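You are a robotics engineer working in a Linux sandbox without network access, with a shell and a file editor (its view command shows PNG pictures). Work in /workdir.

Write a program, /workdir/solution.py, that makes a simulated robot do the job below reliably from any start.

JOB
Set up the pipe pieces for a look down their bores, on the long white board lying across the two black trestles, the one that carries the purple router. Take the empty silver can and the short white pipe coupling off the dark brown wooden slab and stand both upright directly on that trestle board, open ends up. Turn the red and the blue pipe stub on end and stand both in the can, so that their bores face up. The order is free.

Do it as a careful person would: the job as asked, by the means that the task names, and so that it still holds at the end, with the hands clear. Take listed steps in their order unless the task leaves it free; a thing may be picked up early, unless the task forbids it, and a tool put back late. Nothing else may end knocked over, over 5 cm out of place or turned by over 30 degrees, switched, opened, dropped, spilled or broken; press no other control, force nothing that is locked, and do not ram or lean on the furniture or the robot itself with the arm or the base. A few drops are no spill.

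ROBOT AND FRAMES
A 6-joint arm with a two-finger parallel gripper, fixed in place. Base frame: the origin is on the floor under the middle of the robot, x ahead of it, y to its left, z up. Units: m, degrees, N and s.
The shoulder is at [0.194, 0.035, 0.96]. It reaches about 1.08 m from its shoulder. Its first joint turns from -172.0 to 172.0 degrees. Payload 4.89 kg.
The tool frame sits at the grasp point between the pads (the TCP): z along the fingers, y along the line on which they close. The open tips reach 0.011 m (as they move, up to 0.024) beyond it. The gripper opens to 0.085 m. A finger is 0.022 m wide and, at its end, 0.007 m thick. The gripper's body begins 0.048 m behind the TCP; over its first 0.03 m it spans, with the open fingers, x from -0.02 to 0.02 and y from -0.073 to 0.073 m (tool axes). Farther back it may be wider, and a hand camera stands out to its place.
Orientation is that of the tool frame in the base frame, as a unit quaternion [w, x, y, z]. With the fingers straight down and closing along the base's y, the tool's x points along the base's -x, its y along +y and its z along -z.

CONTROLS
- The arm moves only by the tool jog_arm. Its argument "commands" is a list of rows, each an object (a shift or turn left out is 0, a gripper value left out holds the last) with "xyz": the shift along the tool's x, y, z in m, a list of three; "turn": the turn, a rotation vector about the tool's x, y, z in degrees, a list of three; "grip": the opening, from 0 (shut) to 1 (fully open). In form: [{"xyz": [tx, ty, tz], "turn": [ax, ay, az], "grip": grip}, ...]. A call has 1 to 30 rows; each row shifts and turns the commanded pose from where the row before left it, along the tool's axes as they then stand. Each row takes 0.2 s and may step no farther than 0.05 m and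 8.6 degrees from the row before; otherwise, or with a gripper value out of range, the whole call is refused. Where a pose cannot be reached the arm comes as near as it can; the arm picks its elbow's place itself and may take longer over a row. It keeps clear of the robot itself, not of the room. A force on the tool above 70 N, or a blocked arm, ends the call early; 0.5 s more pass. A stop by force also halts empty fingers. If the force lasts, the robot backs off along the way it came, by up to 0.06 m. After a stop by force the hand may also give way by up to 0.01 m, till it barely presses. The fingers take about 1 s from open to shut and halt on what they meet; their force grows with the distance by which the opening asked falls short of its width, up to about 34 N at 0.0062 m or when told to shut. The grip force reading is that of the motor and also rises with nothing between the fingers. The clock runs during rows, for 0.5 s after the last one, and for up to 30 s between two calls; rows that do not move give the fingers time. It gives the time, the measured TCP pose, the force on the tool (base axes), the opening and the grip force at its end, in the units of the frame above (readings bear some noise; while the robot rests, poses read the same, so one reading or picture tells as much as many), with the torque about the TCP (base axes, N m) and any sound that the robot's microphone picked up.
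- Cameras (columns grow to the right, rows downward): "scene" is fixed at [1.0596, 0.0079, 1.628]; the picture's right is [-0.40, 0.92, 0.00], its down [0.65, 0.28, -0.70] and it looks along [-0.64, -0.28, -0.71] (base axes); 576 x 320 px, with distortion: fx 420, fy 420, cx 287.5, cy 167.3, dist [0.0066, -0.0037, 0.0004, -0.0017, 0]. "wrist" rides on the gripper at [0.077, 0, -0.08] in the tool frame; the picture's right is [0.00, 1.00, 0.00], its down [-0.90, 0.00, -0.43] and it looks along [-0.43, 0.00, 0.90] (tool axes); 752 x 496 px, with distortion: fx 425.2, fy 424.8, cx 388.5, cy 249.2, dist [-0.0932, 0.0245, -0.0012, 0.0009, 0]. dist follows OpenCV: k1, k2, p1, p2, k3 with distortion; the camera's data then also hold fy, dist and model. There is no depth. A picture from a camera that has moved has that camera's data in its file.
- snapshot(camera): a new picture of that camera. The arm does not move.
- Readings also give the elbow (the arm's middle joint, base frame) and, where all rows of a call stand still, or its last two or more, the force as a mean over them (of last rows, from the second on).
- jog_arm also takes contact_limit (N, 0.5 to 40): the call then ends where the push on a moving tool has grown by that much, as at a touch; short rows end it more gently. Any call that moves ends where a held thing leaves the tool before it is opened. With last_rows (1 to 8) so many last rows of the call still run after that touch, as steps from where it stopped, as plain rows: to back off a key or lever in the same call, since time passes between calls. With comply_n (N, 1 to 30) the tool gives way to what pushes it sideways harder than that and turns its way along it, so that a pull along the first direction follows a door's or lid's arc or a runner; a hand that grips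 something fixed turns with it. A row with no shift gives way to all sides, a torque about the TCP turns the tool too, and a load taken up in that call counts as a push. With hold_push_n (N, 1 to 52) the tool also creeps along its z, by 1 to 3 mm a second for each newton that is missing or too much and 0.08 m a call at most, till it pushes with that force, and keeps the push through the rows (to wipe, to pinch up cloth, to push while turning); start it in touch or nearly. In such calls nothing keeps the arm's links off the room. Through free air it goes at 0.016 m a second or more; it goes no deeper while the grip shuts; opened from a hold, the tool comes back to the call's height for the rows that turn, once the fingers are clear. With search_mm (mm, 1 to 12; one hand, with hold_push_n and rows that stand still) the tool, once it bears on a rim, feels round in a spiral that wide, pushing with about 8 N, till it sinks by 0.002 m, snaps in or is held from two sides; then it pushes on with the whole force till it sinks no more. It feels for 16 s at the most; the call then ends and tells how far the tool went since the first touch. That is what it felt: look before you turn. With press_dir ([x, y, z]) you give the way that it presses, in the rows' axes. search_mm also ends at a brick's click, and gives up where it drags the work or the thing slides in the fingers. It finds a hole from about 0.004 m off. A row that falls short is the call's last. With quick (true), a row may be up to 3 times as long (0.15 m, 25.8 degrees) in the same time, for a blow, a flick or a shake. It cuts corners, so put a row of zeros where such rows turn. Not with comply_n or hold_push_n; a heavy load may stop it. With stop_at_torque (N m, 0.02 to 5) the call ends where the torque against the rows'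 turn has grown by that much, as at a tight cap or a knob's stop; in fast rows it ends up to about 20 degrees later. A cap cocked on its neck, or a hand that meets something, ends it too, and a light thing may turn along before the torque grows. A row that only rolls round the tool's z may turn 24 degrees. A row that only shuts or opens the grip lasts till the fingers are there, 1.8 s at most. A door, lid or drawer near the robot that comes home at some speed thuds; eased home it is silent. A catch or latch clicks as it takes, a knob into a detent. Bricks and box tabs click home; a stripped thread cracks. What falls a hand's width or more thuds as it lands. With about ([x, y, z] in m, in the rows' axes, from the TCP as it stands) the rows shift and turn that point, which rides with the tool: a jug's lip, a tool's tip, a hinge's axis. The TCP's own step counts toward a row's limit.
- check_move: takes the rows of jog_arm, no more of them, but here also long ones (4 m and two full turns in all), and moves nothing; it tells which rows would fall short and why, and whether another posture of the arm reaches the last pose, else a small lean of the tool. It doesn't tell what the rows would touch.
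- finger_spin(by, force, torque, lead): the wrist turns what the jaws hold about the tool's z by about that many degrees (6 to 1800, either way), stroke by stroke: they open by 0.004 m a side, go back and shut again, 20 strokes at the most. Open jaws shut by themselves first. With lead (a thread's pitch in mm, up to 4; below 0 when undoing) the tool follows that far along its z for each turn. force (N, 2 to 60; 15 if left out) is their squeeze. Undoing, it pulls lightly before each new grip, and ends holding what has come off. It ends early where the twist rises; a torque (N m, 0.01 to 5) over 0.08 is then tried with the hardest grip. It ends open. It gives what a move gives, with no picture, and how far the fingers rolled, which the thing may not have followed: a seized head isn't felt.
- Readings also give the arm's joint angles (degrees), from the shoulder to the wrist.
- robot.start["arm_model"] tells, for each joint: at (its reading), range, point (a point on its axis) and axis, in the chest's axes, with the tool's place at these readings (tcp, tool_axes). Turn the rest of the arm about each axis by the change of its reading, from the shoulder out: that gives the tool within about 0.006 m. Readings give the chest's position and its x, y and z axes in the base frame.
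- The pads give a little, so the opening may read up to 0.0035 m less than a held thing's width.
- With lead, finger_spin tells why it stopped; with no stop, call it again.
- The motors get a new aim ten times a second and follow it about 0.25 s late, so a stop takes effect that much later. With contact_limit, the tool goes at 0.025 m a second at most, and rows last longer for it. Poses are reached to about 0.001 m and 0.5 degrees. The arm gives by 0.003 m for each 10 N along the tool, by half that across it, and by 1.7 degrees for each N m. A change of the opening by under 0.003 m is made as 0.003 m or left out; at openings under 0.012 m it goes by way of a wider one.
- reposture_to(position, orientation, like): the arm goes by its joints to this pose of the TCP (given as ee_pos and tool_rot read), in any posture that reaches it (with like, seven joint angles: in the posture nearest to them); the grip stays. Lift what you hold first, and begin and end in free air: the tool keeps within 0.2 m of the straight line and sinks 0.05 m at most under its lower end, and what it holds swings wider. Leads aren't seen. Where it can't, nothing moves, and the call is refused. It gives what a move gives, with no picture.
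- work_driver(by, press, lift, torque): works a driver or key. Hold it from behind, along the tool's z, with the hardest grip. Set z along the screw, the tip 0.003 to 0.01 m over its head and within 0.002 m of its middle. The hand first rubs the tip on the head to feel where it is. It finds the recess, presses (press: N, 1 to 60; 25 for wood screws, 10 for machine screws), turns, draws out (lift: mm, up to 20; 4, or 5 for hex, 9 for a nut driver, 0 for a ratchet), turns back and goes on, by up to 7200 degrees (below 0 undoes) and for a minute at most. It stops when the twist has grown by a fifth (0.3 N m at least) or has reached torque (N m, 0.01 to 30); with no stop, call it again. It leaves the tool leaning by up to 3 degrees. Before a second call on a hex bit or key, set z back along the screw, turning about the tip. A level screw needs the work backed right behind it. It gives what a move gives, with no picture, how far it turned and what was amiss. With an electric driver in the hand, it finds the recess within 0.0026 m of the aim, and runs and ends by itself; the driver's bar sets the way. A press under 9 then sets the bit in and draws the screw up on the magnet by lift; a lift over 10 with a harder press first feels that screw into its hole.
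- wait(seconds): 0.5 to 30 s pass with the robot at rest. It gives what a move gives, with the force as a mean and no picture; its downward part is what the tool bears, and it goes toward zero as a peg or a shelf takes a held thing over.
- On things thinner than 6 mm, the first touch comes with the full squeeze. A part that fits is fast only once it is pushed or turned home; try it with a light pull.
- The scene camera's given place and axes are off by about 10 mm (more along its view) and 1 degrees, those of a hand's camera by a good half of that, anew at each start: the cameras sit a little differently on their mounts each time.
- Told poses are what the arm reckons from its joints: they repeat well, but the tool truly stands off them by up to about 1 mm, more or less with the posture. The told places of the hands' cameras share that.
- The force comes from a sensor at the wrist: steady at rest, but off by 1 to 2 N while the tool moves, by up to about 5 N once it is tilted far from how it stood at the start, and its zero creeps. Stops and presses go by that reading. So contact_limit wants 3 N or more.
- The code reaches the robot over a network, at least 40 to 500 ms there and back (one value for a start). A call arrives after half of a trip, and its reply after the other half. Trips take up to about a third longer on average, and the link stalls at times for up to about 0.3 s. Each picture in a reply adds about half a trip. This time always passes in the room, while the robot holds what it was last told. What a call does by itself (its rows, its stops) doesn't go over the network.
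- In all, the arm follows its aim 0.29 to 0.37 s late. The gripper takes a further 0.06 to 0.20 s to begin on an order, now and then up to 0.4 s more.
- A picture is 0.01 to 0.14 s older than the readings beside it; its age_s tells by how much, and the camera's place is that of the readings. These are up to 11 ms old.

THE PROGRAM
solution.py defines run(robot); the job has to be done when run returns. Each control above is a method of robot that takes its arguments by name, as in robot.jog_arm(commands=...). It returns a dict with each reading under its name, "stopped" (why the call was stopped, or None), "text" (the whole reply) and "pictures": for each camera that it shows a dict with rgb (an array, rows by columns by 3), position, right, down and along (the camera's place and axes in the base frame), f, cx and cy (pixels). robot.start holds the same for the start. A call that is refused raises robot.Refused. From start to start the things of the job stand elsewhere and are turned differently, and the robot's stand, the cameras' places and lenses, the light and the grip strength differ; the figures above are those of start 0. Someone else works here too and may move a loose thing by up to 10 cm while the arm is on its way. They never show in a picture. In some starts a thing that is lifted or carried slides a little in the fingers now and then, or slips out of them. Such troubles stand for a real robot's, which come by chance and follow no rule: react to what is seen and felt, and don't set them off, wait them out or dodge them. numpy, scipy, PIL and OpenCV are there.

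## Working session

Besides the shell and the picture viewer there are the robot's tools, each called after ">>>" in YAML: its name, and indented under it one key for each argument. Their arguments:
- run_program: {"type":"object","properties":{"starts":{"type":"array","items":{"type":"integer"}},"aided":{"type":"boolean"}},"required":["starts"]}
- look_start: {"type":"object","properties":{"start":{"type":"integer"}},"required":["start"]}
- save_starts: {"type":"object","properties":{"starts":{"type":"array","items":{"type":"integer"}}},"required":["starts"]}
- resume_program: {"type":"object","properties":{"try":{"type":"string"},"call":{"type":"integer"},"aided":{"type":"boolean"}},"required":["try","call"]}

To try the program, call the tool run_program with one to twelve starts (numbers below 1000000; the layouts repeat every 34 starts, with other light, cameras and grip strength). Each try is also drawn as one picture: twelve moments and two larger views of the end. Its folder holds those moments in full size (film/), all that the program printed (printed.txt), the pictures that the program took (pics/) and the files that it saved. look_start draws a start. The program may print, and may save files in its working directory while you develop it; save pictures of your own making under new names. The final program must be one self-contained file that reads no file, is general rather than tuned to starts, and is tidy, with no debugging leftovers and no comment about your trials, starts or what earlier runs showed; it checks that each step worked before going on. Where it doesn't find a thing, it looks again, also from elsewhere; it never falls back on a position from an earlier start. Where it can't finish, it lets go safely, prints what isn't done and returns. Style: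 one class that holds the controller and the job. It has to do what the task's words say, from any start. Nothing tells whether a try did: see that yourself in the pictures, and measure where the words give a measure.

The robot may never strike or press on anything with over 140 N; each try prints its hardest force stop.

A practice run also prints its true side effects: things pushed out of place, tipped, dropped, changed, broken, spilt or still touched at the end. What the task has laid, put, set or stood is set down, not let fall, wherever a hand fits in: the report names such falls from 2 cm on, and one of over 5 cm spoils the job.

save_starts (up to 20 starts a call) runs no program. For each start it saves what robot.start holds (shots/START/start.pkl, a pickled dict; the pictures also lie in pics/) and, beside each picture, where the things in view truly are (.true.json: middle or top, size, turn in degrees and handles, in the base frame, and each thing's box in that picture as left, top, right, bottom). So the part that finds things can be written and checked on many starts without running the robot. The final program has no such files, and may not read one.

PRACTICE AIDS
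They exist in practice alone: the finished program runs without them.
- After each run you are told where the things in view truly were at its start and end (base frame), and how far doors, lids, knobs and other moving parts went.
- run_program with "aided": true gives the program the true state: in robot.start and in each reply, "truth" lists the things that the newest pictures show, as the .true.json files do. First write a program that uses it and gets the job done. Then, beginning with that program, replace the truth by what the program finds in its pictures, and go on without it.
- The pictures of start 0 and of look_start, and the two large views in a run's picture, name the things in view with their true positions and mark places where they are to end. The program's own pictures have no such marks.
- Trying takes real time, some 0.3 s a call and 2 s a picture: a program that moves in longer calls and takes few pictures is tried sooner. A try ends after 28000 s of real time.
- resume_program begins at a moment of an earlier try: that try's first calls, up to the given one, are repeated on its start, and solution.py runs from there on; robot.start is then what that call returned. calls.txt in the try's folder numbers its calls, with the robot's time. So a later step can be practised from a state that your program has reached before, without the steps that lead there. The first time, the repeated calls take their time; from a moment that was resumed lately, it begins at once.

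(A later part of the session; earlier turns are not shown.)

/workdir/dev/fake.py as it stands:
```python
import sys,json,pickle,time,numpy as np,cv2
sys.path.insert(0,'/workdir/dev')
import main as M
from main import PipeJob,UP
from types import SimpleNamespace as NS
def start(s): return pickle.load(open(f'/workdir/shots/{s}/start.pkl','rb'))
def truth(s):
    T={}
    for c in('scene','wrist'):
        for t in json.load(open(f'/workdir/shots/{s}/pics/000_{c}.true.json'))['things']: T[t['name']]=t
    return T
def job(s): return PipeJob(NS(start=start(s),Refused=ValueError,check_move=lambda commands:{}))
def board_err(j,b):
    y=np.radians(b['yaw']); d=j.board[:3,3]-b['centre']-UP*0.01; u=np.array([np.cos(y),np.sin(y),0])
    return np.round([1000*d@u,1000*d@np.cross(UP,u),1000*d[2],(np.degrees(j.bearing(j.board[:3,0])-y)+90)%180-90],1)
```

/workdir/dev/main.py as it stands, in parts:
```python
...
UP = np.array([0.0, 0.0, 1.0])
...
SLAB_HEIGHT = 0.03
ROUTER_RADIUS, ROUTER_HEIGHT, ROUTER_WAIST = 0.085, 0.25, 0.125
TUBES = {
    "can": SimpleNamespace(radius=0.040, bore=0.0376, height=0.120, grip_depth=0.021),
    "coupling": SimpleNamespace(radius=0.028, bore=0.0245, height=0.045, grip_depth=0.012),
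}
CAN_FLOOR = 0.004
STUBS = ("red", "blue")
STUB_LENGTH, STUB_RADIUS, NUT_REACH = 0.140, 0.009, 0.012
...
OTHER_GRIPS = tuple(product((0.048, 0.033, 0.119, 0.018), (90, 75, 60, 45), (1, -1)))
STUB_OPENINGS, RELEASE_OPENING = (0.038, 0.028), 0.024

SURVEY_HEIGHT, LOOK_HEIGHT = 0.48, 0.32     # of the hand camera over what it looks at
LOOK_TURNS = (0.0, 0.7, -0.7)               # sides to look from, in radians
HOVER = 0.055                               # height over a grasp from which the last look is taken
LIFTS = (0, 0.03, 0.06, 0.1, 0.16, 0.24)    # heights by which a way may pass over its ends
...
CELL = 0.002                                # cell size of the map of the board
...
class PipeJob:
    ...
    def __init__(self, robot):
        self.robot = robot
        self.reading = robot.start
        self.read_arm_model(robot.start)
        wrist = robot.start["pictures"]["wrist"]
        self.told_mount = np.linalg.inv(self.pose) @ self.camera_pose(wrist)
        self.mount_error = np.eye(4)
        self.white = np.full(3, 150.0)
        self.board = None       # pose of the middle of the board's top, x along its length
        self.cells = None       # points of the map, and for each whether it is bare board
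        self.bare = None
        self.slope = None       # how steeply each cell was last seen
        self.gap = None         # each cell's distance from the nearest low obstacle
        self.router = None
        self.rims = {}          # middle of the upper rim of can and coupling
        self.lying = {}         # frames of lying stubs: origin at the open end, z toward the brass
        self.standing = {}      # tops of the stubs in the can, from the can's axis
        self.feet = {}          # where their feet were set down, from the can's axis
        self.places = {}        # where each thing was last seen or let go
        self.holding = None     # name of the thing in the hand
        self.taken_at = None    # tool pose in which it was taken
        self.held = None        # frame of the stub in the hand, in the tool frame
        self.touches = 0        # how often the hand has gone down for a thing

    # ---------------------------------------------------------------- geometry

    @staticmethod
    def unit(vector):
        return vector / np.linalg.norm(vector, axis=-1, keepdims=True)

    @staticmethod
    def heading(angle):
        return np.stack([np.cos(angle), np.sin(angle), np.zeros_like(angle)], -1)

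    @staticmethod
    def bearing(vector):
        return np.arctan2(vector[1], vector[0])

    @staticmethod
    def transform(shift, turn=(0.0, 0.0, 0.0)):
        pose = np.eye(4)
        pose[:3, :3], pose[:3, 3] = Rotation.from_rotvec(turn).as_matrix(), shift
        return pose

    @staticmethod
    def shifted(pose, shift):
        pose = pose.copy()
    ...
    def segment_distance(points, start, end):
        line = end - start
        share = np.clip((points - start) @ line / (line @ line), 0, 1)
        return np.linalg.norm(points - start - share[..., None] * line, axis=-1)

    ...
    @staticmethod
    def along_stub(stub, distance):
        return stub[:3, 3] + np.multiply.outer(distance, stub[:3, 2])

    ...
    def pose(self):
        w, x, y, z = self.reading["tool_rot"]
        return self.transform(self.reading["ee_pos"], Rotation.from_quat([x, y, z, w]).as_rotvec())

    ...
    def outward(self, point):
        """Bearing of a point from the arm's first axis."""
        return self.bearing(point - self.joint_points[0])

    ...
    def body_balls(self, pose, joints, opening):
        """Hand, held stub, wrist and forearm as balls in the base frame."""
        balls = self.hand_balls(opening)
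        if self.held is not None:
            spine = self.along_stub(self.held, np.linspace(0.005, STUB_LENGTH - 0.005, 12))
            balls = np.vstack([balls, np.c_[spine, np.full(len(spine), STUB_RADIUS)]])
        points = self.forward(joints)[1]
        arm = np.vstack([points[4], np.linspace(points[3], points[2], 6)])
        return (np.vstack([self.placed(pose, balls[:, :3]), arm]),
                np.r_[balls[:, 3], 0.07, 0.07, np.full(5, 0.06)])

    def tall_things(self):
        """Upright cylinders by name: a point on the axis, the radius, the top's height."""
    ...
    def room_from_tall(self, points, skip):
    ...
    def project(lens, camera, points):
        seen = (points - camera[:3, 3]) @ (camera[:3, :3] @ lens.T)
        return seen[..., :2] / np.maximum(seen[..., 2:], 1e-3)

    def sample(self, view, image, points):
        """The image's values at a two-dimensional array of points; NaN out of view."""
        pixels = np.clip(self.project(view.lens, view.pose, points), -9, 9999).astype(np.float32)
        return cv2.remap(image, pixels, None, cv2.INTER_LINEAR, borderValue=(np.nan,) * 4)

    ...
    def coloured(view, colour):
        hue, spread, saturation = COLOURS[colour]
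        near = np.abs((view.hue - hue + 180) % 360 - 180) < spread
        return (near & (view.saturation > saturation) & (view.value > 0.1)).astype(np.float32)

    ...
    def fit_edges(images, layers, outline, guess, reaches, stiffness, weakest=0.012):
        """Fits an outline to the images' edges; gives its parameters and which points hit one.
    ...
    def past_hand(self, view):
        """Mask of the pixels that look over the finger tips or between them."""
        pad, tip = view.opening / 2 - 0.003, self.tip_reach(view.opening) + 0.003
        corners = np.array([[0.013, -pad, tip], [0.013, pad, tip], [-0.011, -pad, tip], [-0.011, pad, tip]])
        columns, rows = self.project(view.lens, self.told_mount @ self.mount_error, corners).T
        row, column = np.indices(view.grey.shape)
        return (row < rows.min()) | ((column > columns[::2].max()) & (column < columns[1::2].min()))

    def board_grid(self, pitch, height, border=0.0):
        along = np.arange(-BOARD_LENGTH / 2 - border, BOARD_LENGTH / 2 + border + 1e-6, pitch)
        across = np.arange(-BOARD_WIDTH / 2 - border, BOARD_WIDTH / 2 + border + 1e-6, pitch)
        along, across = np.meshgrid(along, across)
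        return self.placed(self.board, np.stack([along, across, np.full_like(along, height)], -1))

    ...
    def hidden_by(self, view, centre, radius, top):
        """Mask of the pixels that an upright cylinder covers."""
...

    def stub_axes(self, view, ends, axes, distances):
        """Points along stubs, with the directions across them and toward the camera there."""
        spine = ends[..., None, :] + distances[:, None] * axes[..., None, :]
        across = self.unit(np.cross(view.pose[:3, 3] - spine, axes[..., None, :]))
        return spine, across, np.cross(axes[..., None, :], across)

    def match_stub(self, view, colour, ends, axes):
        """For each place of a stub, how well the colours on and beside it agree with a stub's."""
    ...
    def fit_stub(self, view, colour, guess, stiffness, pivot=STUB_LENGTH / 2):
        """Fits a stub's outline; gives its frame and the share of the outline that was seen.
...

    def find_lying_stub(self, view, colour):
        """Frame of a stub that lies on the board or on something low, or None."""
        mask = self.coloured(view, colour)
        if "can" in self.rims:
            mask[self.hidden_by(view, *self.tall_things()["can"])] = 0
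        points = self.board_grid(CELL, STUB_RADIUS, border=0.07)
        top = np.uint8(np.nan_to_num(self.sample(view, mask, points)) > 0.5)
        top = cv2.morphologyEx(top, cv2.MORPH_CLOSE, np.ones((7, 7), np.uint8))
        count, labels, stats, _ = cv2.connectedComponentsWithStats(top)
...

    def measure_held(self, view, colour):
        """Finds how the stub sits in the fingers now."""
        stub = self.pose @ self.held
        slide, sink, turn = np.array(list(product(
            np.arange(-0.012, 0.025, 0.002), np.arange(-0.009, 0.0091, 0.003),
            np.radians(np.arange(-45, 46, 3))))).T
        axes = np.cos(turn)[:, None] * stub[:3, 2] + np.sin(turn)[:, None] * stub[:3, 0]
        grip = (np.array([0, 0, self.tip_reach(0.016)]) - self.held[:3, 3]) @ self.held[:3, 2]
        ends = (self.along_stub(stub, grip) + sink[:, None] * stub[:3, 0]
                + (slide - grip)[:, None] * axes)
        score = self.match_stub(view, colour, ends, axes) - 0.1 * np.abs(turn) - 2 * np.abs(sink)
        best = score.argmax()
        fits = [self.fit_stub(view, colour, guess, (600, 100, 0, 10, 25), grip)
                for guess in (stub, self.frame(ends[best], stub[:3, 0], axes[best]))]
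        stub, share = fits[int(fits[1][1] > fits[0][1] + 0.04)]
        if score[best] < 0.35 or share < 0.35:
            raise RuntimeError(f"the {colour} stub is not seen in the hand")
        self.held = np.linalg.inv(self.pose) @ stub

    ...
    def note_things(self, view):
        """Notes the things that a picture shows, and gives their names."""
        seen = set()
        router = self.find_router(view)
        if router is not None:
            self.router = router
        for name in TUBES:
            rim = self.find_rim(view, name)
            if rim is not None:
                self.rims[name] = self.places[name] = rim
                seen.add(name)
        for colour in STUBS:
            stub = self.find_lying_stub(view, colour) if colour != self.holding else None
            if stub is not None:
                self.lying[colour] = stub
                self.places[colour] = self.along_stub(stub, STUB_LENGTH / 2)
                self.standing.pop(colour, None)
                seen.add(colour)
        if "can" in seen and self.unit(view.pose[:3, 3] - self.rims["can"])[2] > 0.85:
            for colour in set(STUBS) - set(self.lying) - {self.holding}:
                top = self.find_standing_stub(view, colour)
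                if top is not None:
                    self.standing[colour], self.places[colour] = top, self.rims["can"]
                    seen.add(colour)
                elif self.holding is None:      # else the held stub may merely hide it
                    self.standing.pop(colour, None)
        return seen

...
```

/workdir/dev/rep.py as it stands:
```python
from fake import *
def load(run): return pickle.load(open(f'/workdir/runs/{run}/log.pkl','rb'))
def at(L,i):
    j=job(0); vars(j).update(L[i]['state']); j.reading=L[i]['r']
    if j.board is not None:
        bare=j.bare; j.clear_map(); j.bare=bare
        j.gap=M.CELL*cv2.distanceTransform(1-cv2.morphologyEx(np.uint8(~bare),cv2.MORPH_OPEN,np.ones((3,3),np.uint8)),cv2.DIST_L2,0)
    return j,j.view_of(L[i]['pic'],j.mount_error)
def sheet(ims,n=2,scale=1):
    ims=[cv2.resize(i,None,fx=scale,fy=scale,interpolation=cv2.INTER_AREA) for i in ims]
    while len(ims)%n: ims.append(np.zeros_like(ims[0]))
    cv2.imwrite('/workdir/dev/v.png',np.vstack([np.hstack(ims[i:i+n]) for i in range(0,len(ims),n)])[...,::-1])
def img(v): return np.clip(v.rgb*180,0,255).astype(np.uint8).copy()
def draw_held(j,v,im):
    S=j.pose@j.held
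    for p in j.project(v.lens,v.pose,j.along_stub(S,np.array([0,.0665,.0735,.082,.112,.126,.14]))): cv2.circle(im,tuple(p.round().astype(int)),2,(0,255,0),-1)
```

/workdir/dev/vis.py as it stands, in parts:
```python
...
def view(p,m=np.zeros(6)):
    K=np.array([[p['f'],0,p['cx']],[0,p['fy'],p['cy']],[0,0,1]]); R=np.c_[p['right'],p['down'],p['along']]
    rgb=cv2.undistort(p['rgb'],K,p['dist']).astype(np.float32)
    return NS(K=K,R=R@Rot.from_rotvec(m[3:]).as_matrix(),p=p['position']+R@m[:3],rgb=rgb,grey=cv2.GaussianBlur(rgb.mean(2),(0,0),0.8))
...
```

View /workdir/dev/v.png

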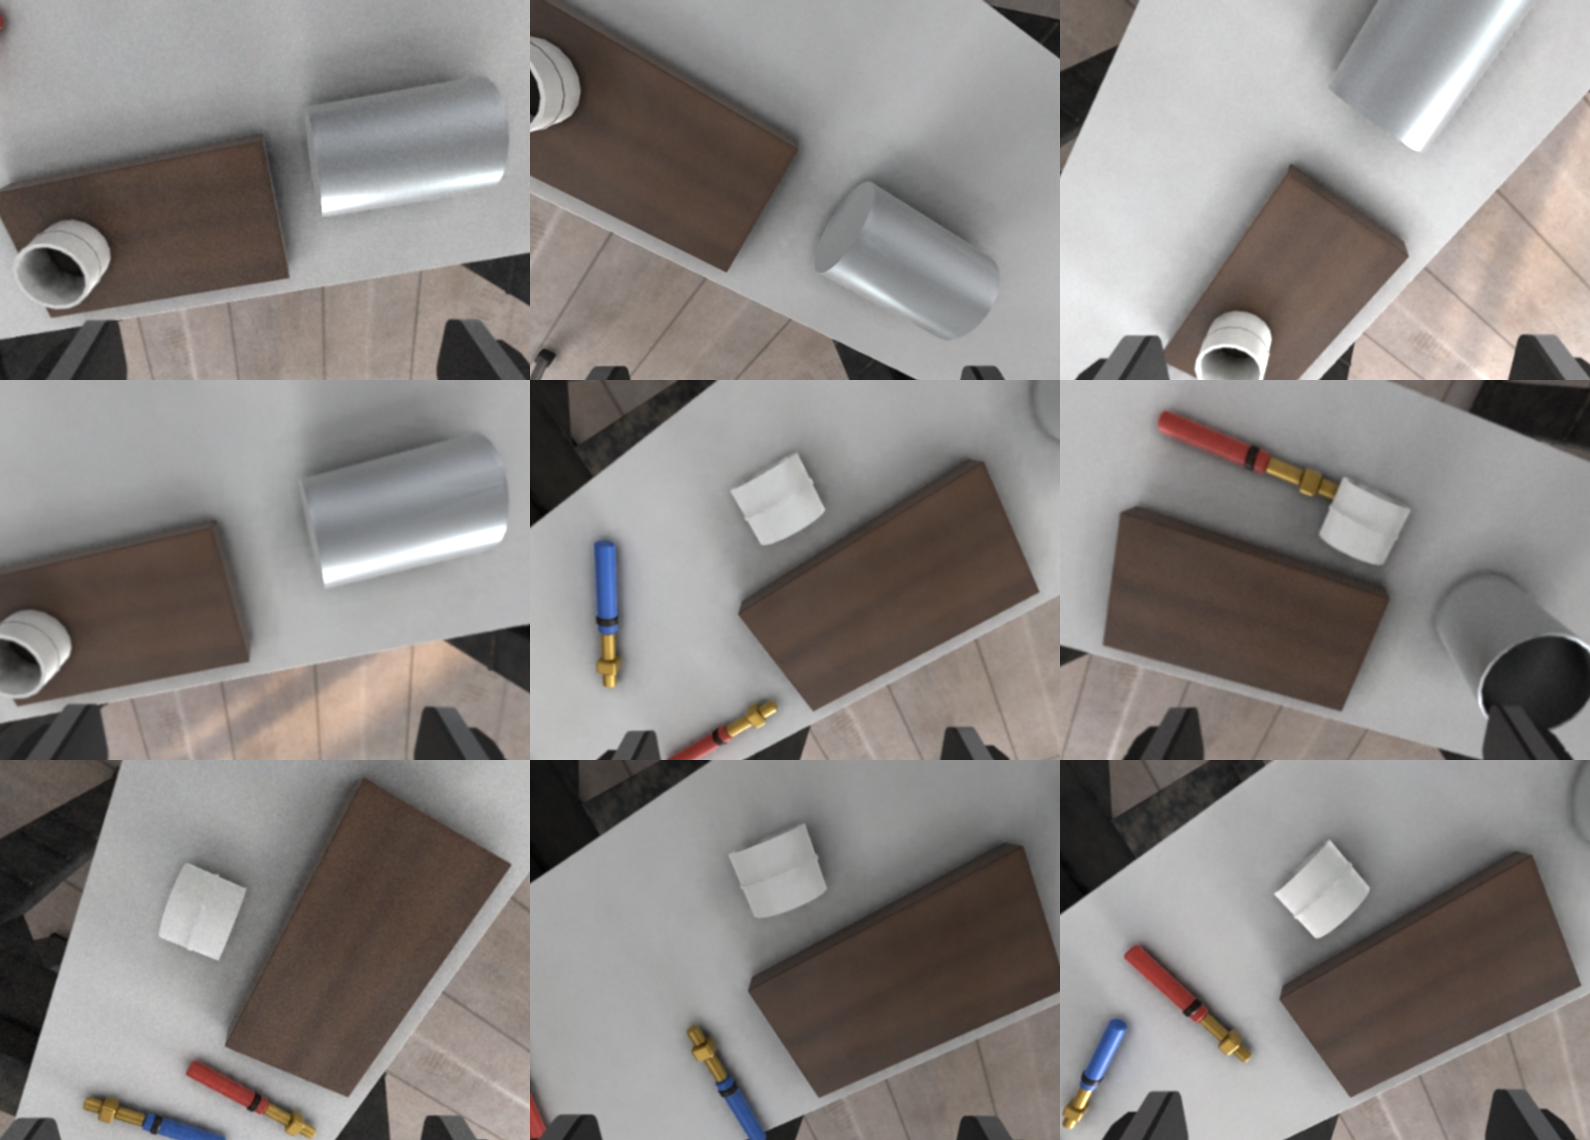

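```bash
cd /workdir; cp dev/main.py dev/main_v2.py; python - <<'EOF'
p='dev/main.py'; s=open(p).read()
def rep(a,b):
    global s
    assert s.count(a)==1,(s.count(a),a)
    s=s.replace(a,b)
rep('''TUBES = {
    "can": SimpleNamespace(radius=0.040, bore=0.0376, height=0.120, grip_depth=0.021),
    "coupling": SimpleNamespace(radius=0.028, bore=0.0245, height=0.045, grip_depth=0.012),
}
''','''TUBES = {
    "can": SimpleNamespace(radius=0.040, bore=0.0376, height=0.120, grip_depth=0.021),
    "coupling": SimpleNamespace(radius=0.028, bore=0.0245, height=0.045, grip_depth=0.012),
}
''')
rep('''STUB_OPENINGS, RELEASE_OPENING = (0.038, 0.028), 0.024
''','''STUB_OPENINGS, RELEASE_OPENING = (0.038, 0.028), 0.024

# The slants with which a toppled tube can be taken so that the hand has room once it is upright.
TOPPLED_SLANTS = {"can": (45, 55, 65, 75), "coupling": (40, 30)}
''')
rep('''        self.lying = {}         # frames of lying stubs: origin at the open end, z toward the brass
''','''        self.loose = {}         # frames of loose stubs and toppled tubes: from the open end along z
''')
rep('''        self.held = None        # frame of the stub in the hand, in the tool frame
''','''        self.held = None        # frame of the loose thing in the hand, in the tool frame
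''')
s=s.replace('self.lying','self.loose')
rep('''    @staticmethod
    def along_stub(stub, distance):
        return stub[:3, 3] + np.multiply.outer(distance, stub[:3, 2])
''','''    @staticmethod
    def along(frame, distance):
        return frame[:3, 3] + np.multiply.outer(distance, frame[:3, 2])

    @staticmethod
    def size_of(name):
        """Length and radius of a thing."""
        return (TUBES[name].height, TUBES[name].radius) if name in TUBES else (STUB_LENGTH, STUB_RADIUS)

    def distance_from_loose(self, points, name):
        length, radius = self.size_of(name)
        return self.segment_distance(points, *self.along(self.loose[name], (0, length))) - radius
''')
s=s.replace('along_stub','along')
rep('''        """Hand, held stub, wrist and forearm as balls in the base frame."""''','''        """Hand, held thing, wrist and forearm as balls in the base frame."""''')
rep('''            spine = self.along(self.held, np.linspace(0.005, STUB_LENGTH - 0.005, 12))
            balls = np.vstack([balls, np.c_[spine, np.full(len(spine), STUB_RADIUS)]])
''','''            length, radius = self.size_of(self.holding)
            spine = self.along(self.held, np.linspace(radius / 2, length - radius / 2, 12))
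            balls = np.vstack([balls, np.c_[spine, np.full(len(spine), radius)]])
''')
rep('''        for name, stub in self.loose.items():
            if name != skip:
                ends = self.along(stub, np.array([0, STUB_LENGTH]))
                room = np.minimum(room, self.segment_distance(points, *ends) - STUB_RADIUS)
        return room
''','''        for name in set(self.loose) - {skip}:
            room = np.minimum(room, self.distance_from_loose(points, name))
        return room
''')
rep('''        for stub in self.loose.values():
            ends = self.along(stub, np.array([0, STUB_LENGTH]))
            self.bare |= self.segment_distance(self.cells, *ends) < 0.018
''','''        for name in self.loose:
            self.bare |= self.distance_from_loose(self.cells, name) < 0.009
''')
# toppled tube finder
rep('''    def stub_axes(self, view, ends, axes, distances):
''','''    def tube_outline(self, view, name, middles, angle, advance=0.0):
        """Pixels on the four sides of the outline of tubes that lie with that heading, clockwise."""
        length, radius = self.size_of(name)
        axis, shares = self.heading(angle), np.linspace(-0.8, 0.8, 9)[:, None] + advance
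        sight = (view.pose[:3, 3] - middles)[..., None, :]
        beyond = (sight @ axis)[..., None]
        facing = sight - beyond * axis
        flank = np.arccos(radius / np.linalg.norm(facing, axis=-1, keepdims=True))
        facing = self.unit(facing)
        points = []
        for side in (1, -1):
            end = np.where(side * beyond > length / 2, np.pi - side * shares * (np.pi - flank),
                           side * shares * flank)
            for turn, offset in ((side * flank, -side * shares), (end, side)):
                points.append(middles[..., None, :] + offset * length / 2 * axis + radius * (
                    np.cos(turn) * facing + np.sin(turn) * np.cross(axis, facing)))
        return self.project(view.lens, view.pose, np.concatenate(points, axis=-2))

    def find_toppled_tube(self, view, name):
        """Frame of a tube that lies on the board, or None. Its open end is told where one shows."""
        length, radius = self.size_of(name)
        middles = self.board_grid(0.005, radius, border=-0.01).reshape(-1, 3)
        middles = middles[self.sample(view, view.grey, middles[None])[0] > 0.5]
        if not len(middles):
            return None
        shade = np.log(cv2.GaussianBlur(view.grey, (0, 0), 2) + 0.1)
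        slopes = np.dstack(np.gradient(shade)[::-1])

        def best_at(angle):
            pixels, ahead = (self.tube_outline(view, name, middles, angle, step) for step in (0, 0.01))
            slope = cv2.remap(slopes, np.float32(pixels), None, cv2.INTER_LINEAR)
            rise = (slope * self.unit(ahead - pixels)[..., ::-1] * [-1, 1]).sum(axis=-1)
            sides = (np.minimum(np.abs(rise), 0.012) + np.clip(rise, 0, 0.012)).reshape(-1, 4, 9).mean(axis=2)
            score = sides.mean(axis=1) + sides.min(axis=1)
            return score.max(), np.r_[middles[score.argmax(), :2], angle]

        def outline(place):
            middle = np.r_[place[:2], self.level + radius]
            return [self.tube_outline(view, name, middle, place[2], step) for step in (0, 0.01)]

        guess = max(map(best_at, np.radians(np.arange(0, 180, 6))), key=lambda t: t[0])[1]
        place, hits = self.fit_edges([view.grey], 0, outline, guess, (6, 4, 3), np.zeros(3), weakest=0.005)
        self.dbg = guess, place, np.nan_to_num(hits).reshape(4, 9).mean(axis=1), best_at(guess[2])[0]
        if np.sort(np.nan_to_num(hits).reshape(4, 9).mean(axis=1))[1] < 0.5:
            return None
        middle, axis = np.r_[place[:2], self.level + radius], self.heading(place[2])
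        axis *= np.sign((middle - view.pose[:3, 3]) @ axis)
        face = middle - length / 2 * axis + np.outer(np.linspace(-0.5, 0.5, 9) * radius, np.cross(UP, axis))
        self.dbg += (np.median(self.sample(view, view.grey, face[None])), self.unit(view.pose[:3, 3] - face[4]) @ -axis)
        if not np.median(self.sample(view, view.grey, face[None])) < 0.5:
            axis = -axis
        return self.frame(middle - length / 2 * axis, -UP, axis)

    def stub_axes(self, view, ends, axes, distances):
''')
a=s.index('    def find_lying_stub'); b=s.index('    def measure_held')
s=s[:a]+'''    def fit_lying_stub(self, view, colour, patch):
        """Frame of a stub on the board or on something low whose pipe covers the patch, or None."""
        centre = patch.mean(axis=0)
        angle = self.bearing(np.linalg.svd(patch - centre, full_matrices=False)[2][0])
        sight = (view.pose[:3, 3] - centre) / (view.pose[2, 3] - centre[2])
        back, turn, flip, rise = np.array(list(product(
            np.arange(0.025, 0.057, 0.002), np.radians(np.arange(-4, 4.1, 2)), (0, np.pi),
            (0, SLAB_HEIGHT / 2, SLAB_HEIGHT)))).T
        axes = self.heading(angle + turn + flip)
        ends = centre + rise[:, None] * sight - back[:, None] * axes
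        score = self.match_stub(view, colour, ends, axes) - 0.5 * rise
        best = score.argmax()
        if score[best] < 0.55:
            return None
        stub, share = self.fit_stub(view, colour, self.frame(ends[best], -UP, axes[best]), (20, 0, 0, 0, 2))
        heights = self.along(stub, (0, STUB_LENGTH))[:, 2] - self.level - STUB_RADIUS
        if heights.max() < 0.006 + 0.03 * (view.pose[2, 3] - self.level):
            flat = self.frame(centre - back[best] * axes[best], -UP, axes[best])
            stub, share = self.fit_stub(view, colour, flat, (1e4, 0, 0, 0, 1e3))
        return stub if share > 0.5 else None

    def fit_upright_stub(self, view, colour, patch):
        """Likewise for a stub that stands on its brass end, outside the can."""
        centre = patch.mean(axis=0)
        sight = (view.pose[:3, 3] - centre) / (view.pose[2, 3] - centre[2])
        back, rise = np.array(list(product(np.arange(0.02, 0.05, 0.002), (0, SLAB_HEIGHT)))).T
        ends = centre + np.outer(rise + STUB_LENGTH - STUB_RADIUS - back, sight) + np.outer(back, UP)
        score = self.match_stub(view, colour, ends, np.tile(-UP, (len(ends), 1))) - 0.5 * rise
        top = ends[score.argmax()]
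        self.dbg = score.max(), top
        if score.max() < 0.4 or self.room_from_tall(top - STUB_LENGTH * UP, None) == 0:
            return None
        guess = self.frame(top, self.heading(self.outward(top)), -UP)
        stub, share = self.fit_stub(view, colour, guess, (0, 0, 1e4, 1e3, 1e3))
        self.dbg += (share,)
        return stub if share > 0.5 else None

    def find_loose_stub(self, view, colour):
        """Frame of a stub outside the can, or None."""
        mask = self.coloured(view, colour)
        if "can" in self.rims:
            mask[self.hidden_by(view, *self.tall_things()["can"])] = 0
        points = self.board_grid(CELL, STUB_RADIUS, border=0.07)
        top = np.uint8(np.nan_to_num(self.sample(view, mask, points)) > 0.5)
        top = cv2.morphologyEx(top, cv2.MORPH_CLOSE, np.ones((7, 7), np.uint8))
        _, labels, stats, _ = cv2.connectedComponentsWithStats(top)
        areas = stats[:, cv2.CC_STAT_AREA] * CELL ** 2
        blobs = [blob for blob in np.argsort(-areas) if 0.0005 < areas[blob] < 0.004]
        for fit, blob in product((self.fit_lying_stub, self.fit_upright_stub), blobs[:3]):
            stub = fit(view, colour, points[labels == blob])
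            if stub is not None:
                spine = self.along(stub, np.linspace(-0.008, STUB_LENGTH + 0.008, 12))
                if (self.sample(view, np.float32(self.past_hand(view)), spine[None]) > 0).all():
                    return stub
        return None

'''+s[b:]
rep('''                self.rims[name] = self.places[name] = rim
                seen.add(name)
        for colour in STUBS:
            stub = self.find_lying_stub(view, colour) if colour != self.holding else None
            if stub is not None:
                self.loose[colour] = stub
                self.places[colour] = self.along(stub, STUB_LENGTH / 2)
                self.standing.pop(colour, None)
                seen.add(colour)
        if "can" in seen and self.unit(view.pose[:3, 3] - self.rims["can"])[2] > 0.85:
''','''                self.rims[name] = self.places[name] = rim
                self.loose.pop(name, None)
                seen.add(name)
        shows_inside = "can" in seen and self.unit(view.pose[:3, 3] - self.rims["can"])[2] > 0.85
        lost = [name for name in TUBES if name in self.places and name not in self.rims]
        for name in {*lost, *STUBS} - {self.holding}:
            frame = (self.find_toppled_tube if name in TUBES else self.find_loose_stub)(view, name)
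            if frame is not None:
                self.loose[name], self.places[name] = frame, self.along(frame, self.size_of(name)[0] / 2)
                self.standing.pop(name, None)
                seen.add(name)
        if shows_inside:
''')
open(p,'w').write(s)
EOF
cd dev; sed -i 's/along_stub/along/g; s/\.lying/.loose/g' rep.py t_plan.py
python - <<'EOF'
s=open('rep.py').read()
s=s.replace("j.reading=L[i]['r']\n","j.reading=L[i]['r']\n    if 'lying' in vars(j): j.loose=j.lying\n")
open('rep.py','w').write(s)
EOF
cat > t_top.py <<'EOF'
from rep import *
import re,glob,ast
ims=[]
for d in sorted(glob.glob('../runs/015_*')):
    r=d.split('/')[-1]; L=load(r); tr=open(d+'/trace.txt').read(); name=re.search(r'INJECTED (\w+)',tr)[1]
    T=np.array(re.findall(r'^\[\(\[(.*?)\]',tr,re.M)[-1].split(','),float)
    for i in range(len(L)-3,len(L)):
        j,v=at(L,i); t=time.process_time(); f=j.find_toppled_tube(v,name); g=j.dbg
        print(r[-3:],name,f is not None,'err',(1000*(g[1][:2]-T[:2])).round(1),'ang %.1f'%np.degrees(g[1][2]),g[2].round(1),np.round(g[3:],3),'%.1fs'%(time.process_time()-t))
        im=img(v)
        for p in j.tube_outline(v,name,np.r_[g[1][:2],j.level+j.size_of(name)[1]],g[1][2]): cv2.circle(im,tuple(p.round().astype(int)),2,(255,0,0),-1)
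        ims.append(im[:330,200:680])
sheet(ims,6,0.6)
EOF
export OMP_NUM_THREADS=1 OPENBLAS_NUM_THREADS=1; python t_top.py
```

```text
612 can True err [-1.5 -0.5] ang 95.7 [0.6 0.3 1.  0.7] [0.034 0.745 0.054] 1.1s
612 can False err [ 64.2 -23.6] ang 91.4 [0.2 0.2 0.8 0.3] [0.032] 1.1s
612 can False err [ 105.3 -345.4] ang 110.3 [0.1 0.1 0.8 0. ] [0.036] 1.2s
613 can True err [ 0.7 -1.2] ang 95.6 [0.7 0.2 1.  0.8] [0.03  0.796 0.09 ] 1.1s
613 can False err [ 0.2 -0.3] ang 95.5 [0.4 0.1 0.9 0.7] [0.028] 1.2s
613 can False err [  86.5 -336.2] ang 117.5 [0.1 0.2 0.6 0.1] [0.03] 1.3s
614 can False err [-7.  -1.5] ang 97.4 [0.2 0.2 0.2 0.3] [0.027] 1.1s
614 can False err [53.1 32.2] ang 97.2 [1.  0.3 0.3 0. ] [0.029] 1.1s
614 can False err [ 130.  -396.8] ang 35.3 [0.  0.3 0.3 0.2] [0.027] 1.5s
615 can False err [4.3 0.2] ang 97.6 [0.  0.2 1.  0.4] [0.028] 1.2s
615 can False err [-6.8  1.1] ang 95.7 [1.  0.2 0.  0.3] [0.025] 1.1s
615 can False err [ -53.1 -429. ] ang 104.2 [0.  0.2 0.2 0. ] [0.026] 1.1s
616 can True err [-4.7  0.2] ang 98.8 [0.8 0.2 1.  0.7] [0.033 0.817 0.037] 1.1s
616 can False err [-1.8 -0.1] ang 98.8 [0.3 0.2 0.9 0.8] [0.031] 1.1s
616 can False err [  90.5 -352.1] ang 115.2 [0.4 0.4 0.1 0.1] [0.032] 1.1s
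618 coupling True err [-0.3  0.1] ang 2.0 [0.9 1.  0.9 0.3] [0.039 0.766 0.043] 1.3s
618 coupling True err [-0.5  0.2] ang 2.0 [0.9 1.  0.9 0.2] [0.038 0.684 0.066] 1.3s
618 coupling True err [0.1 0.8] ang 2.1 [0.9 1.  0.9 1. ] [ 0.045  0.933 -0.019] 1.1s
619 coupling True err [-2.2  0.6] ang 2.3 [0.9 1.  0.9 0.7] [0.048 0.656 0.092] 1.3s
619 coupling True err [-1.1 -1.4] ang 2.2 [0.9 1.  0.9 0.2] [0.048 0.707 0.063] 1.2s
619 coupling True err [-1.2  2.7] ang 2.3 [0.9 1.  0.9 1. ] [ 0.048  0.89  -0.018] 1.0s
620 coupling True err [-0.2 -0.6] ang 9.8 [0.9 1.  0.9 0.2] [0.046 0.713 0.034] 1.2s
620 coupling True err [ 0.1 -0.1] ang 9.7 [0.9 1.  0.9 0.2] [0.038 0.632 0.065] 1.1s
620 coupling True err [-0.3  0.1] ang 9.7 [0.9 1.  0.9 1. ] [ 0.048  1.016 -0.027] 1.1s
621 coupling True err [-1.2  0.3] ang -1.5 [0.9 1.  0.9 0.2] [0.046 0.62  0.036] 1.2s
621 coupling True err [-0.8 -0.1] ang -1.6 [0.9 1.  0.9 0.2] [0.043 0.743 0.049] 1.2s
621 coupling True err [-1.5  1.1] ang -1.5 [0.9 1.  0.9 1. ] [ 0.047  1.103 -0.044] 1.1s
622 coupling True err [0.8 1.3] ang 17.5 [0.9 1.  0.9 0. ] [0.035 0.731 0.059] 1.3s
622 coupling True err [0.8 0.4] ang 17.4 [0.9 1.  0.9 0.8] [0.038 0.669 0.125] 1.2s
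622 coupling True err [2.1 1.7] ang 17.5 [1.  1.  0.9 1. ] [ 0.046  0.871 -0.028] 1.1s
```

View /workdir/dev/v.png

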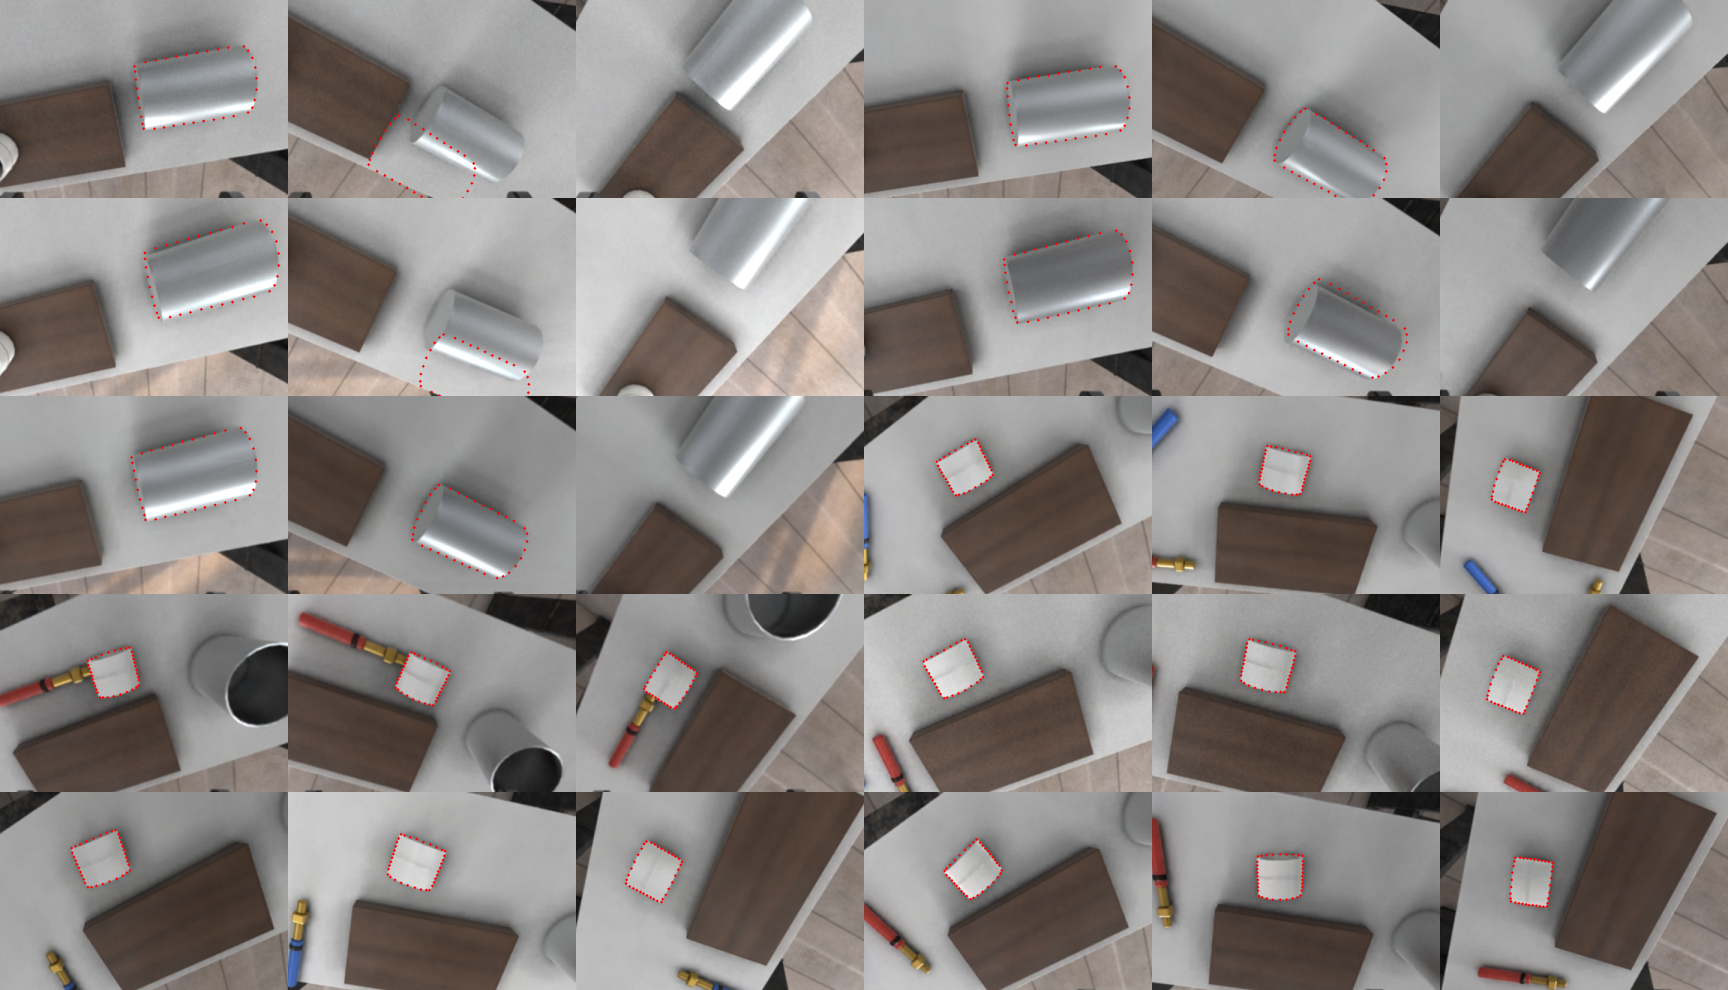

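```bash
cd /workdir; python - <<'EOF'
p='dev/main.py'; s=open(p).read()
a=s.index('    def find_toppled_tube'); b=s.index('    def stub_axes')
s=s[:a]+'''    def find_toppled_tube(self, view, name):
        """Frame of a tube that lies on the board, or None. Its open end is told where one shows."""
        length, radius = self.size_of(name)
        down, right = np.gradient(np.log(cv2.GaussianBlur(view.grey, (0, 0), 1) + 0.1))
        slope = np.hypot(down, right) + 1e-6
        sharp = np.maximum(slope - cv2.GaussianBlur(slope, (0, 0), 2.5) - 0.0005, 0)
        edges = np.dstack([down ** 2, -2 * down * right, right ** 2]) * (
            sharp / (sharp + 0.002) / slope ** 2)[..., None]

        def best_of(middles, angles, blur):
            """The place whose outline runs best along sharp edges, bright or dark, on all sides."""
            field, tries = cv2.GaussianBlur(edges, (0, 0), blur), []
            for angle in angles:
                pixels, ahead = (self.tube_outline(view, name, middles, angle, step) for step in (0, 0.01))
                x, y = np.moveaxis(self.unit(ahead - pixels), -1, 0)
                fit = cv2.remap(field, np.float32(pixels), None, cv2.INTER_LINEAR) * np.dstack([x * x, x * y, y * y])
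                sides = fit.sum(axis=2).reshape(len(middles), 4, -1).mean(axis=2)
                score = np.sqrt(np.maximum(sides, 0)).mean(axis=1) ** 2
                tries.append((score.max(), middles[score.argmax()], angle))
            return max(tries, key=lambda t: t[0])

        middles = self.board_grid(0.004, radius, border=-0.01).reshape(-1, 3)
        middles = middles[self.sample(view, view.grey, middles[None])[0] > 0.4]
        if not len(middles):
            return None
        s0, middle, angle = best_of(middles, np.radians(np.arange(0, 180, 4)), 2.0)
        shifts = np.array(list(product(np.arange(-8, 9), np.arange(-8, 9), [0]))) * 0.0005
        score, middle, angle = best_of(middle + shifts, angle + np.radians(np.arange(-4, 4.1, 0.5)), 0.5)
        self.dbg = None, np.r_[middle[:2], angle], np.array([s0, score]) * 100
        if score < 0.3:
            return None
        axis = self.heading(angle) * np.sign((middle - view.pose[:3, 3]) @ self.heading(angle))
        face = middle - length / 2 * axis + np.outer(np.linspace(-0.5, 0.5, 9) * radius, np.cross(UP, axis))
        self.dbg += (np.median(self.sample(view, view.grey, face[None])), self.unit(view.pose[:3, 3] - face[4]) @ -axis)
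        if not np.median(self.sample(view, view.grey, face[None])) < 0.5:
            axis = -axis
        return self.frame(middle - length / 2 * axis, -UP, axis)

'''+s[b:]
open(p,'w').write(s)
EOF
cd dev; export OMP_NUM_THREADS=1 OPENBLAS_NUM_THREADS=1; python t_top.py
cat > t_neg.py <<'EOF'
from rep import *
import glob
rng=np.random.default_rng(0); S={'can':[],'coupling':[]}; U=[]
for d in sorted(glob.glob('../runs/013_*'))[int(sys.argv[1])::2]:
    r=d.split('/')[-1]; L=load(r)
    for i in rng.choice(range(4,len(L)),5,replace=False):
        j,v=at(L,i)
        if j.holding: continue
        for n in S:
            j.dbg=None; j.find_toppled_tube(v,n)
            if j.dbg: S[n].append((round(j.dbg[2][1]),r[-3:],int(i)))
for n in S: print(n,sorted(S[n])[::-1][:8])
EOF
python t_neg.py 0 & python t_neg.py 1; wait
```

```text
612 can True err [-1.5 -0.4] ang 96.0 [33.2 60.9] [0.75  0.053] 2.9s
612 can True err [-0.5 -0.9] ang 96.0 [30.4 64.5] [0.711 0.229] 2.8s
612 can True err [ 105.1 -350.1] ang 96.5 [32.3 49.1] [0.582 0.64 ] 3.4s
613 can True err [ 0.6 -1.4] ang 96.0 [34.8 66.4] [0.796 0.088] 2.7s
613 can True err [ 0.1 -0.4] ang 96.0 [35.  64.9] [0.734 0.287] 2.8s
613 can True err [ 0.1 -0.9] ang 95.5 [26.3 52.2] [ 0.717 -0.097] 2.9s
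614 can True err [-4.4 -1.5] ang 100.5 [29.  38.3] [0.874 0.08 ] 2.9s
614 can True err [-0.4  1. ] ang 100.0 [31.  46.8] [0.851 0.263] 2.8s
614 can True err [108.2   4.3] ang -0.5 [25.9 35.8] [1.047 0.291] 3.3s
615 can True err [ 4.7 -0.2] ang 97.5 [27.8 65.8] [0.765 0.071] 2.9s
615 can True err [ 0.2 -0.7] ang 97.5 [31.4 51.3] [0.752 0.257] 2.9s
615 can True err [ 83.4 -41.6] ang 97.5 [25.4 38.3] [ 0.966 -0.134] 3.1s
616 can True err [-4.6  0.6] ang 99.0 [33.6 65.5] [0.822 0.038] 2.9s
616 can True err [-1.6  0.1] ang 99.0 [39.2 61.4] [0.68  0.225] 2.7s
616 can True err [ 109.5 -395.1] ang 107.0 [29.  40.8] [0.551 0.731] 2.7s
618 coupling True err [0.3 0. ] ang 2.5 [45.9 84.3] [0.828 0.043] 3.5s
618 coupling True err [-0.2  0. ] ang 2.5 [44.9 75. ] [0.697 0.068] 3.0s
618 coupling True err [0.3 1. ] ang 2.5 [41.4 91.2] [ 0.886 -0.018] 2.5s
619 coupling True err [-2.3  0.8] ang 2.0 [47.9 81.2] [0.654 0.092] 3.1s
619 coupling True err [-0.8 -1.2] ang 2.0 [40.3 78.6] [0.719 0.063] 3.0s
619 coupling True err [-1.3  2.7] ang 2.0 [41.7 90.8] [ 0.881 -0.017] 2.5s
620 coupling True err [ 0.3 -0.5] ang 10.0 [43.9 84. ] [0.813 0.035] 3.4s
620 coupling True err [0.3 0. ] ang 10.0 [43.6 73.5] [0.634 0.066] 2.8s
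620 coupling True err [-0.2  0. ] ang 10.0 [51.9 91.8] [ 0.992 -0.026] 2.9s
621 coupling True err [-0.7  0.4] ang -1.0 [39.3 81.7] [0.677 0.037] 3.0s
621 coupling True err [-0.2 -0.1] ang -1.5 [36.  78.4] [0.792 0.052] 3.1s
621 coupling True err [-1.7  0.9] ang 178.5 [44.1 89.1] [ 1.114 -0.043] 2.6s
622 coupling True err [1.8 1.5] ang 17.5 [39.1 75.1] [0.781 0.062] 3.5s
622 coupling True err [1.3 0.5] ang 18.5 [46.6 82.4] [0.661 0.127] 2.9s
622 coupling True err [2.3 2. ] ang 17.5 [43.4 91.9] [ 0.819 -0.029] 2.5s
can [(44, '292', 4), (42, '292', 21), (41, '294', 29), (41, '294', 5), (40, '290', 10), (39, '290', 23), (38, '297', 23), (37, '290', 15)]
coupling [(49, '290', 15), (48, '292', 21), (48, '290', 23), (48, '281', 12), (47, '290', 10), (47, '287', 22), (46, '297', 23), (46, '297', 9)]
can [(50, '296', 25), (48, '293', 23), (46, '298', 30), (45, '288', 24), (39, '293', 4), (37, '296', 5), (37, '286', 11), (36, '286', 18)]
coupling [(50, '296', 9), (49, '288', 17), (46, '291', 20), (46, '288', 18), (43, '298', 10), (43, '286', 18), (42, '293', 23), (42, '293', 21)]
```

```bash
cd /workdir; python - <<'EOF'
p='dev/main.py'; s=open(p).read()
a=s.index('    def find_toppled_tube'); b=s.index('    def stub_axes')
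s=s[:a]+'''    def find_toppled_tube(self, view, name):
        """Frame of a tube that lies on the board, or None. Its open end is told where one shows."""
        length, radius = self.size_of(name)
        down, right = np.gradient(np.log(cv2.GaussianBlur(view.grey, (0, 0), 1) + 0.1))
        slope = np.hypot(down, right) + 1e-6
        sharp = np.maximum(slope - cv2.GaussianBlur(slope, (0, 0), 2.5) - 0.0003, 0)
        edges = np.dstack([down ** 2 - right ** 2, -2 * down * right])     # by their doubled angle
        edges *= (sharp / (sharp + 0.002) / slope ** 2)[..., None]

        def best_of(middles, angles, blur):
            """The place whose outline runs best along sharp edges, bright or dark, on all sides."""
            field, tries = cv2.GaussianBlur(edges, (0, 0), blur), []
            for angle in angles:
                pixels, ahead = (self.tube_outline(view, name, middles, angle, step) for step in (0, 0.01))
                x, y = np.moveaxis(self.unit(ahead - pixels), -1, 0)
                found = cv2.remap(field, np.float32(pixels), None, cv2.INTER_LINEAR)
                fit = found[..., 0] * (x * x - y * y) + found[..., 1] * 2 * x * y
                score = np.sqrt(np.maximum(fit.reshape(len(fit), 4, -1).mean(axis=2), 0)).mean(axis=1) ** 2
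                tries.append((score.max(), middles[score.argmax()], angle))
            return max(tries, key=lambda t: t[0])

        middles = self.board_grid(0.004, radius, border=-0.01).reshape(-1, 3)
        body = middles[:, None] + 0.7 * radius * self.heading(np.arange(8) * np.pi / 4)
        pale = np.float32((view.saturation < 0.2) & (view.value > 0.4))
        middles = middles[self.sample(view, pale, body).mean(axis=1) > 0.9]
        if not len(middles):
            return None
        s0, middle, angle = best_of(middles, np.radians(np.arange(0, 180, 4)), 2.0)
        shifts = np.array(list(product(np.arange(-8, 9), np.arange(-8, 9), [0]))) * 0.0005
        score, middle, angle = best_of(middle + shifts, angle + np.radians(np.arange(-4, 4.1, 0.5)), 0.5)
        self.dbg = None, np.r_[middle[:2], angle], np.array([s0, score]) * 100
        if score < 0.3:
            return None
        axis = self.heading(angle) * np.sign((middle - view.pose[:3, 3]) @ self.heading(angle))
        face = middle - length / 2 * axis + np.outer(np.linspace(-0.5, 0.5, 9) * radius, np.cross(UP, axis))
        self.dbg += (np.median(self.sample(view, view.grey, face[None])), self.unit(view.pose[:3, 3] - face[4]) @ -axis)
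        if not np.median(self.sample(view, view.grey, face[None])) < 0.5:
            axis = -axis
        return self.frame(middle - length / 2 * axis, -UP, axis)

'''+s[b:]
open(p,'w').write(s)
EOF
cd dev; export OMP_NUM_THREADS=1 OPENBLAS_NUM_THREADS=1; python t_top.py | cut -c1-70 | awk 'NR<=15 || NR%3==0'; python t_neg.py 0 & python t_neg.py 1; wait
```

```text
612 can True err [-1.5 -0.4] ang 96.0 [32. 59.] [0.75  0.053] 1.2s
612 can True err [-0.5 -0.9] ang 96.0 [26.7 62.7] [0.711 0.229] 1.2s
612 can True err [-1.   0.1] ang 95.5 [27.4 56.7] [ 0.851 -0.114] 1.2s
613 can True err [ 0.6 -1.4] ang 96.0 [33.6 65.3] [0.796 0.088] 1.2s
613 can True err [ 0.1 -0.4] ang 96.0 [34.  64.2] [0.734 0.287] 1.5s
613 can True err [ 0.6 -0.9] ang 95.0 [24.1 50.2] [ 0.718 -0.095] 1.2s
614 can True err [-4.4 -1.5] ang 100.0 [27.3 36.5] [0.871 0.083] 1.1s
614 can True err [0.1 0.5] ang 100.5 [28.5 47.3] [0.849 0.259] 1.2s
614 can True err [ -68.4 -402.3] ang 97.5 [19.3 33.4] [1.308 0.686] 1.
615 can True err [-3.3  4.3] ang 98.0 [25.2 35.3] [0.598 0.087] 1.4s
615 can True err [ 0.2 -0.7] ang 97.0 [29.3 50.6] [0.75  0.259] 1.3s
615 can True err [ 83.9 -42.1] ang 97.0 [18.7 32.3] [ 0.969 -0.136] 1.
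616 can True err [-4.6  1.1] ang 99.0 [32.1 64. ] [0.824 0.039] 1.1s
616 can True err [-1.6  0.1] ang 99.0 [37.7 60.3] [0.68  0.225] 1.3s
616 can True err [-0.6  0.6] ang 98.0 [19.9 43.9] [ 0.749 -0.119] 1.0s
618 coupling True err [0.3 1. ] ang 2.5 [39.  89.8] [ 0.886 -0.018] 1.
619 coupling True err [-1.3  2.7] ang 2.0 [39.  88.6] [ 0.881 -0.017] 
620 coupling True err [-0.2  0. ] ang 10.0 [49.6 90.7] [ 0.992 -0.026]
621 coupling True err [-1.7  0.9] ang 178.5 [41.6 87.9] [ 1.114 -0.043
622 coupling True err [2.3 1.5] ang 17.5 [41.3 90.3] [ 0.853 -0.028] 1
can [(38, '294', 29), (34, '294', 5), (33, '290', 10), (32, '287', 22), (31, '297', 9), (27, '297', 23), (27, '292', 21), (27, '292', 4)]
coupling [(45, '290', 15), (44, '290', 23), (39, '297', 9), (37, '287', 22), (35, '287', 17), (33, '290', 10), (29, '294', 5), (29, '292', 21)]
can [(34, '288', 18), (34, '286', 10), (33, '288', 24), (31, '298', 30), (31, '296', 25), (31, '293', 23), (29, '288', 17), (29, '286', 18)]
coupling [(47, '286', 18), (43, '291', 20), (36, '298', 30), (35, '298', 10), (34, '288', 24), (33, '293', 23), (33, '293', 4), (31, '291', 10)]
```

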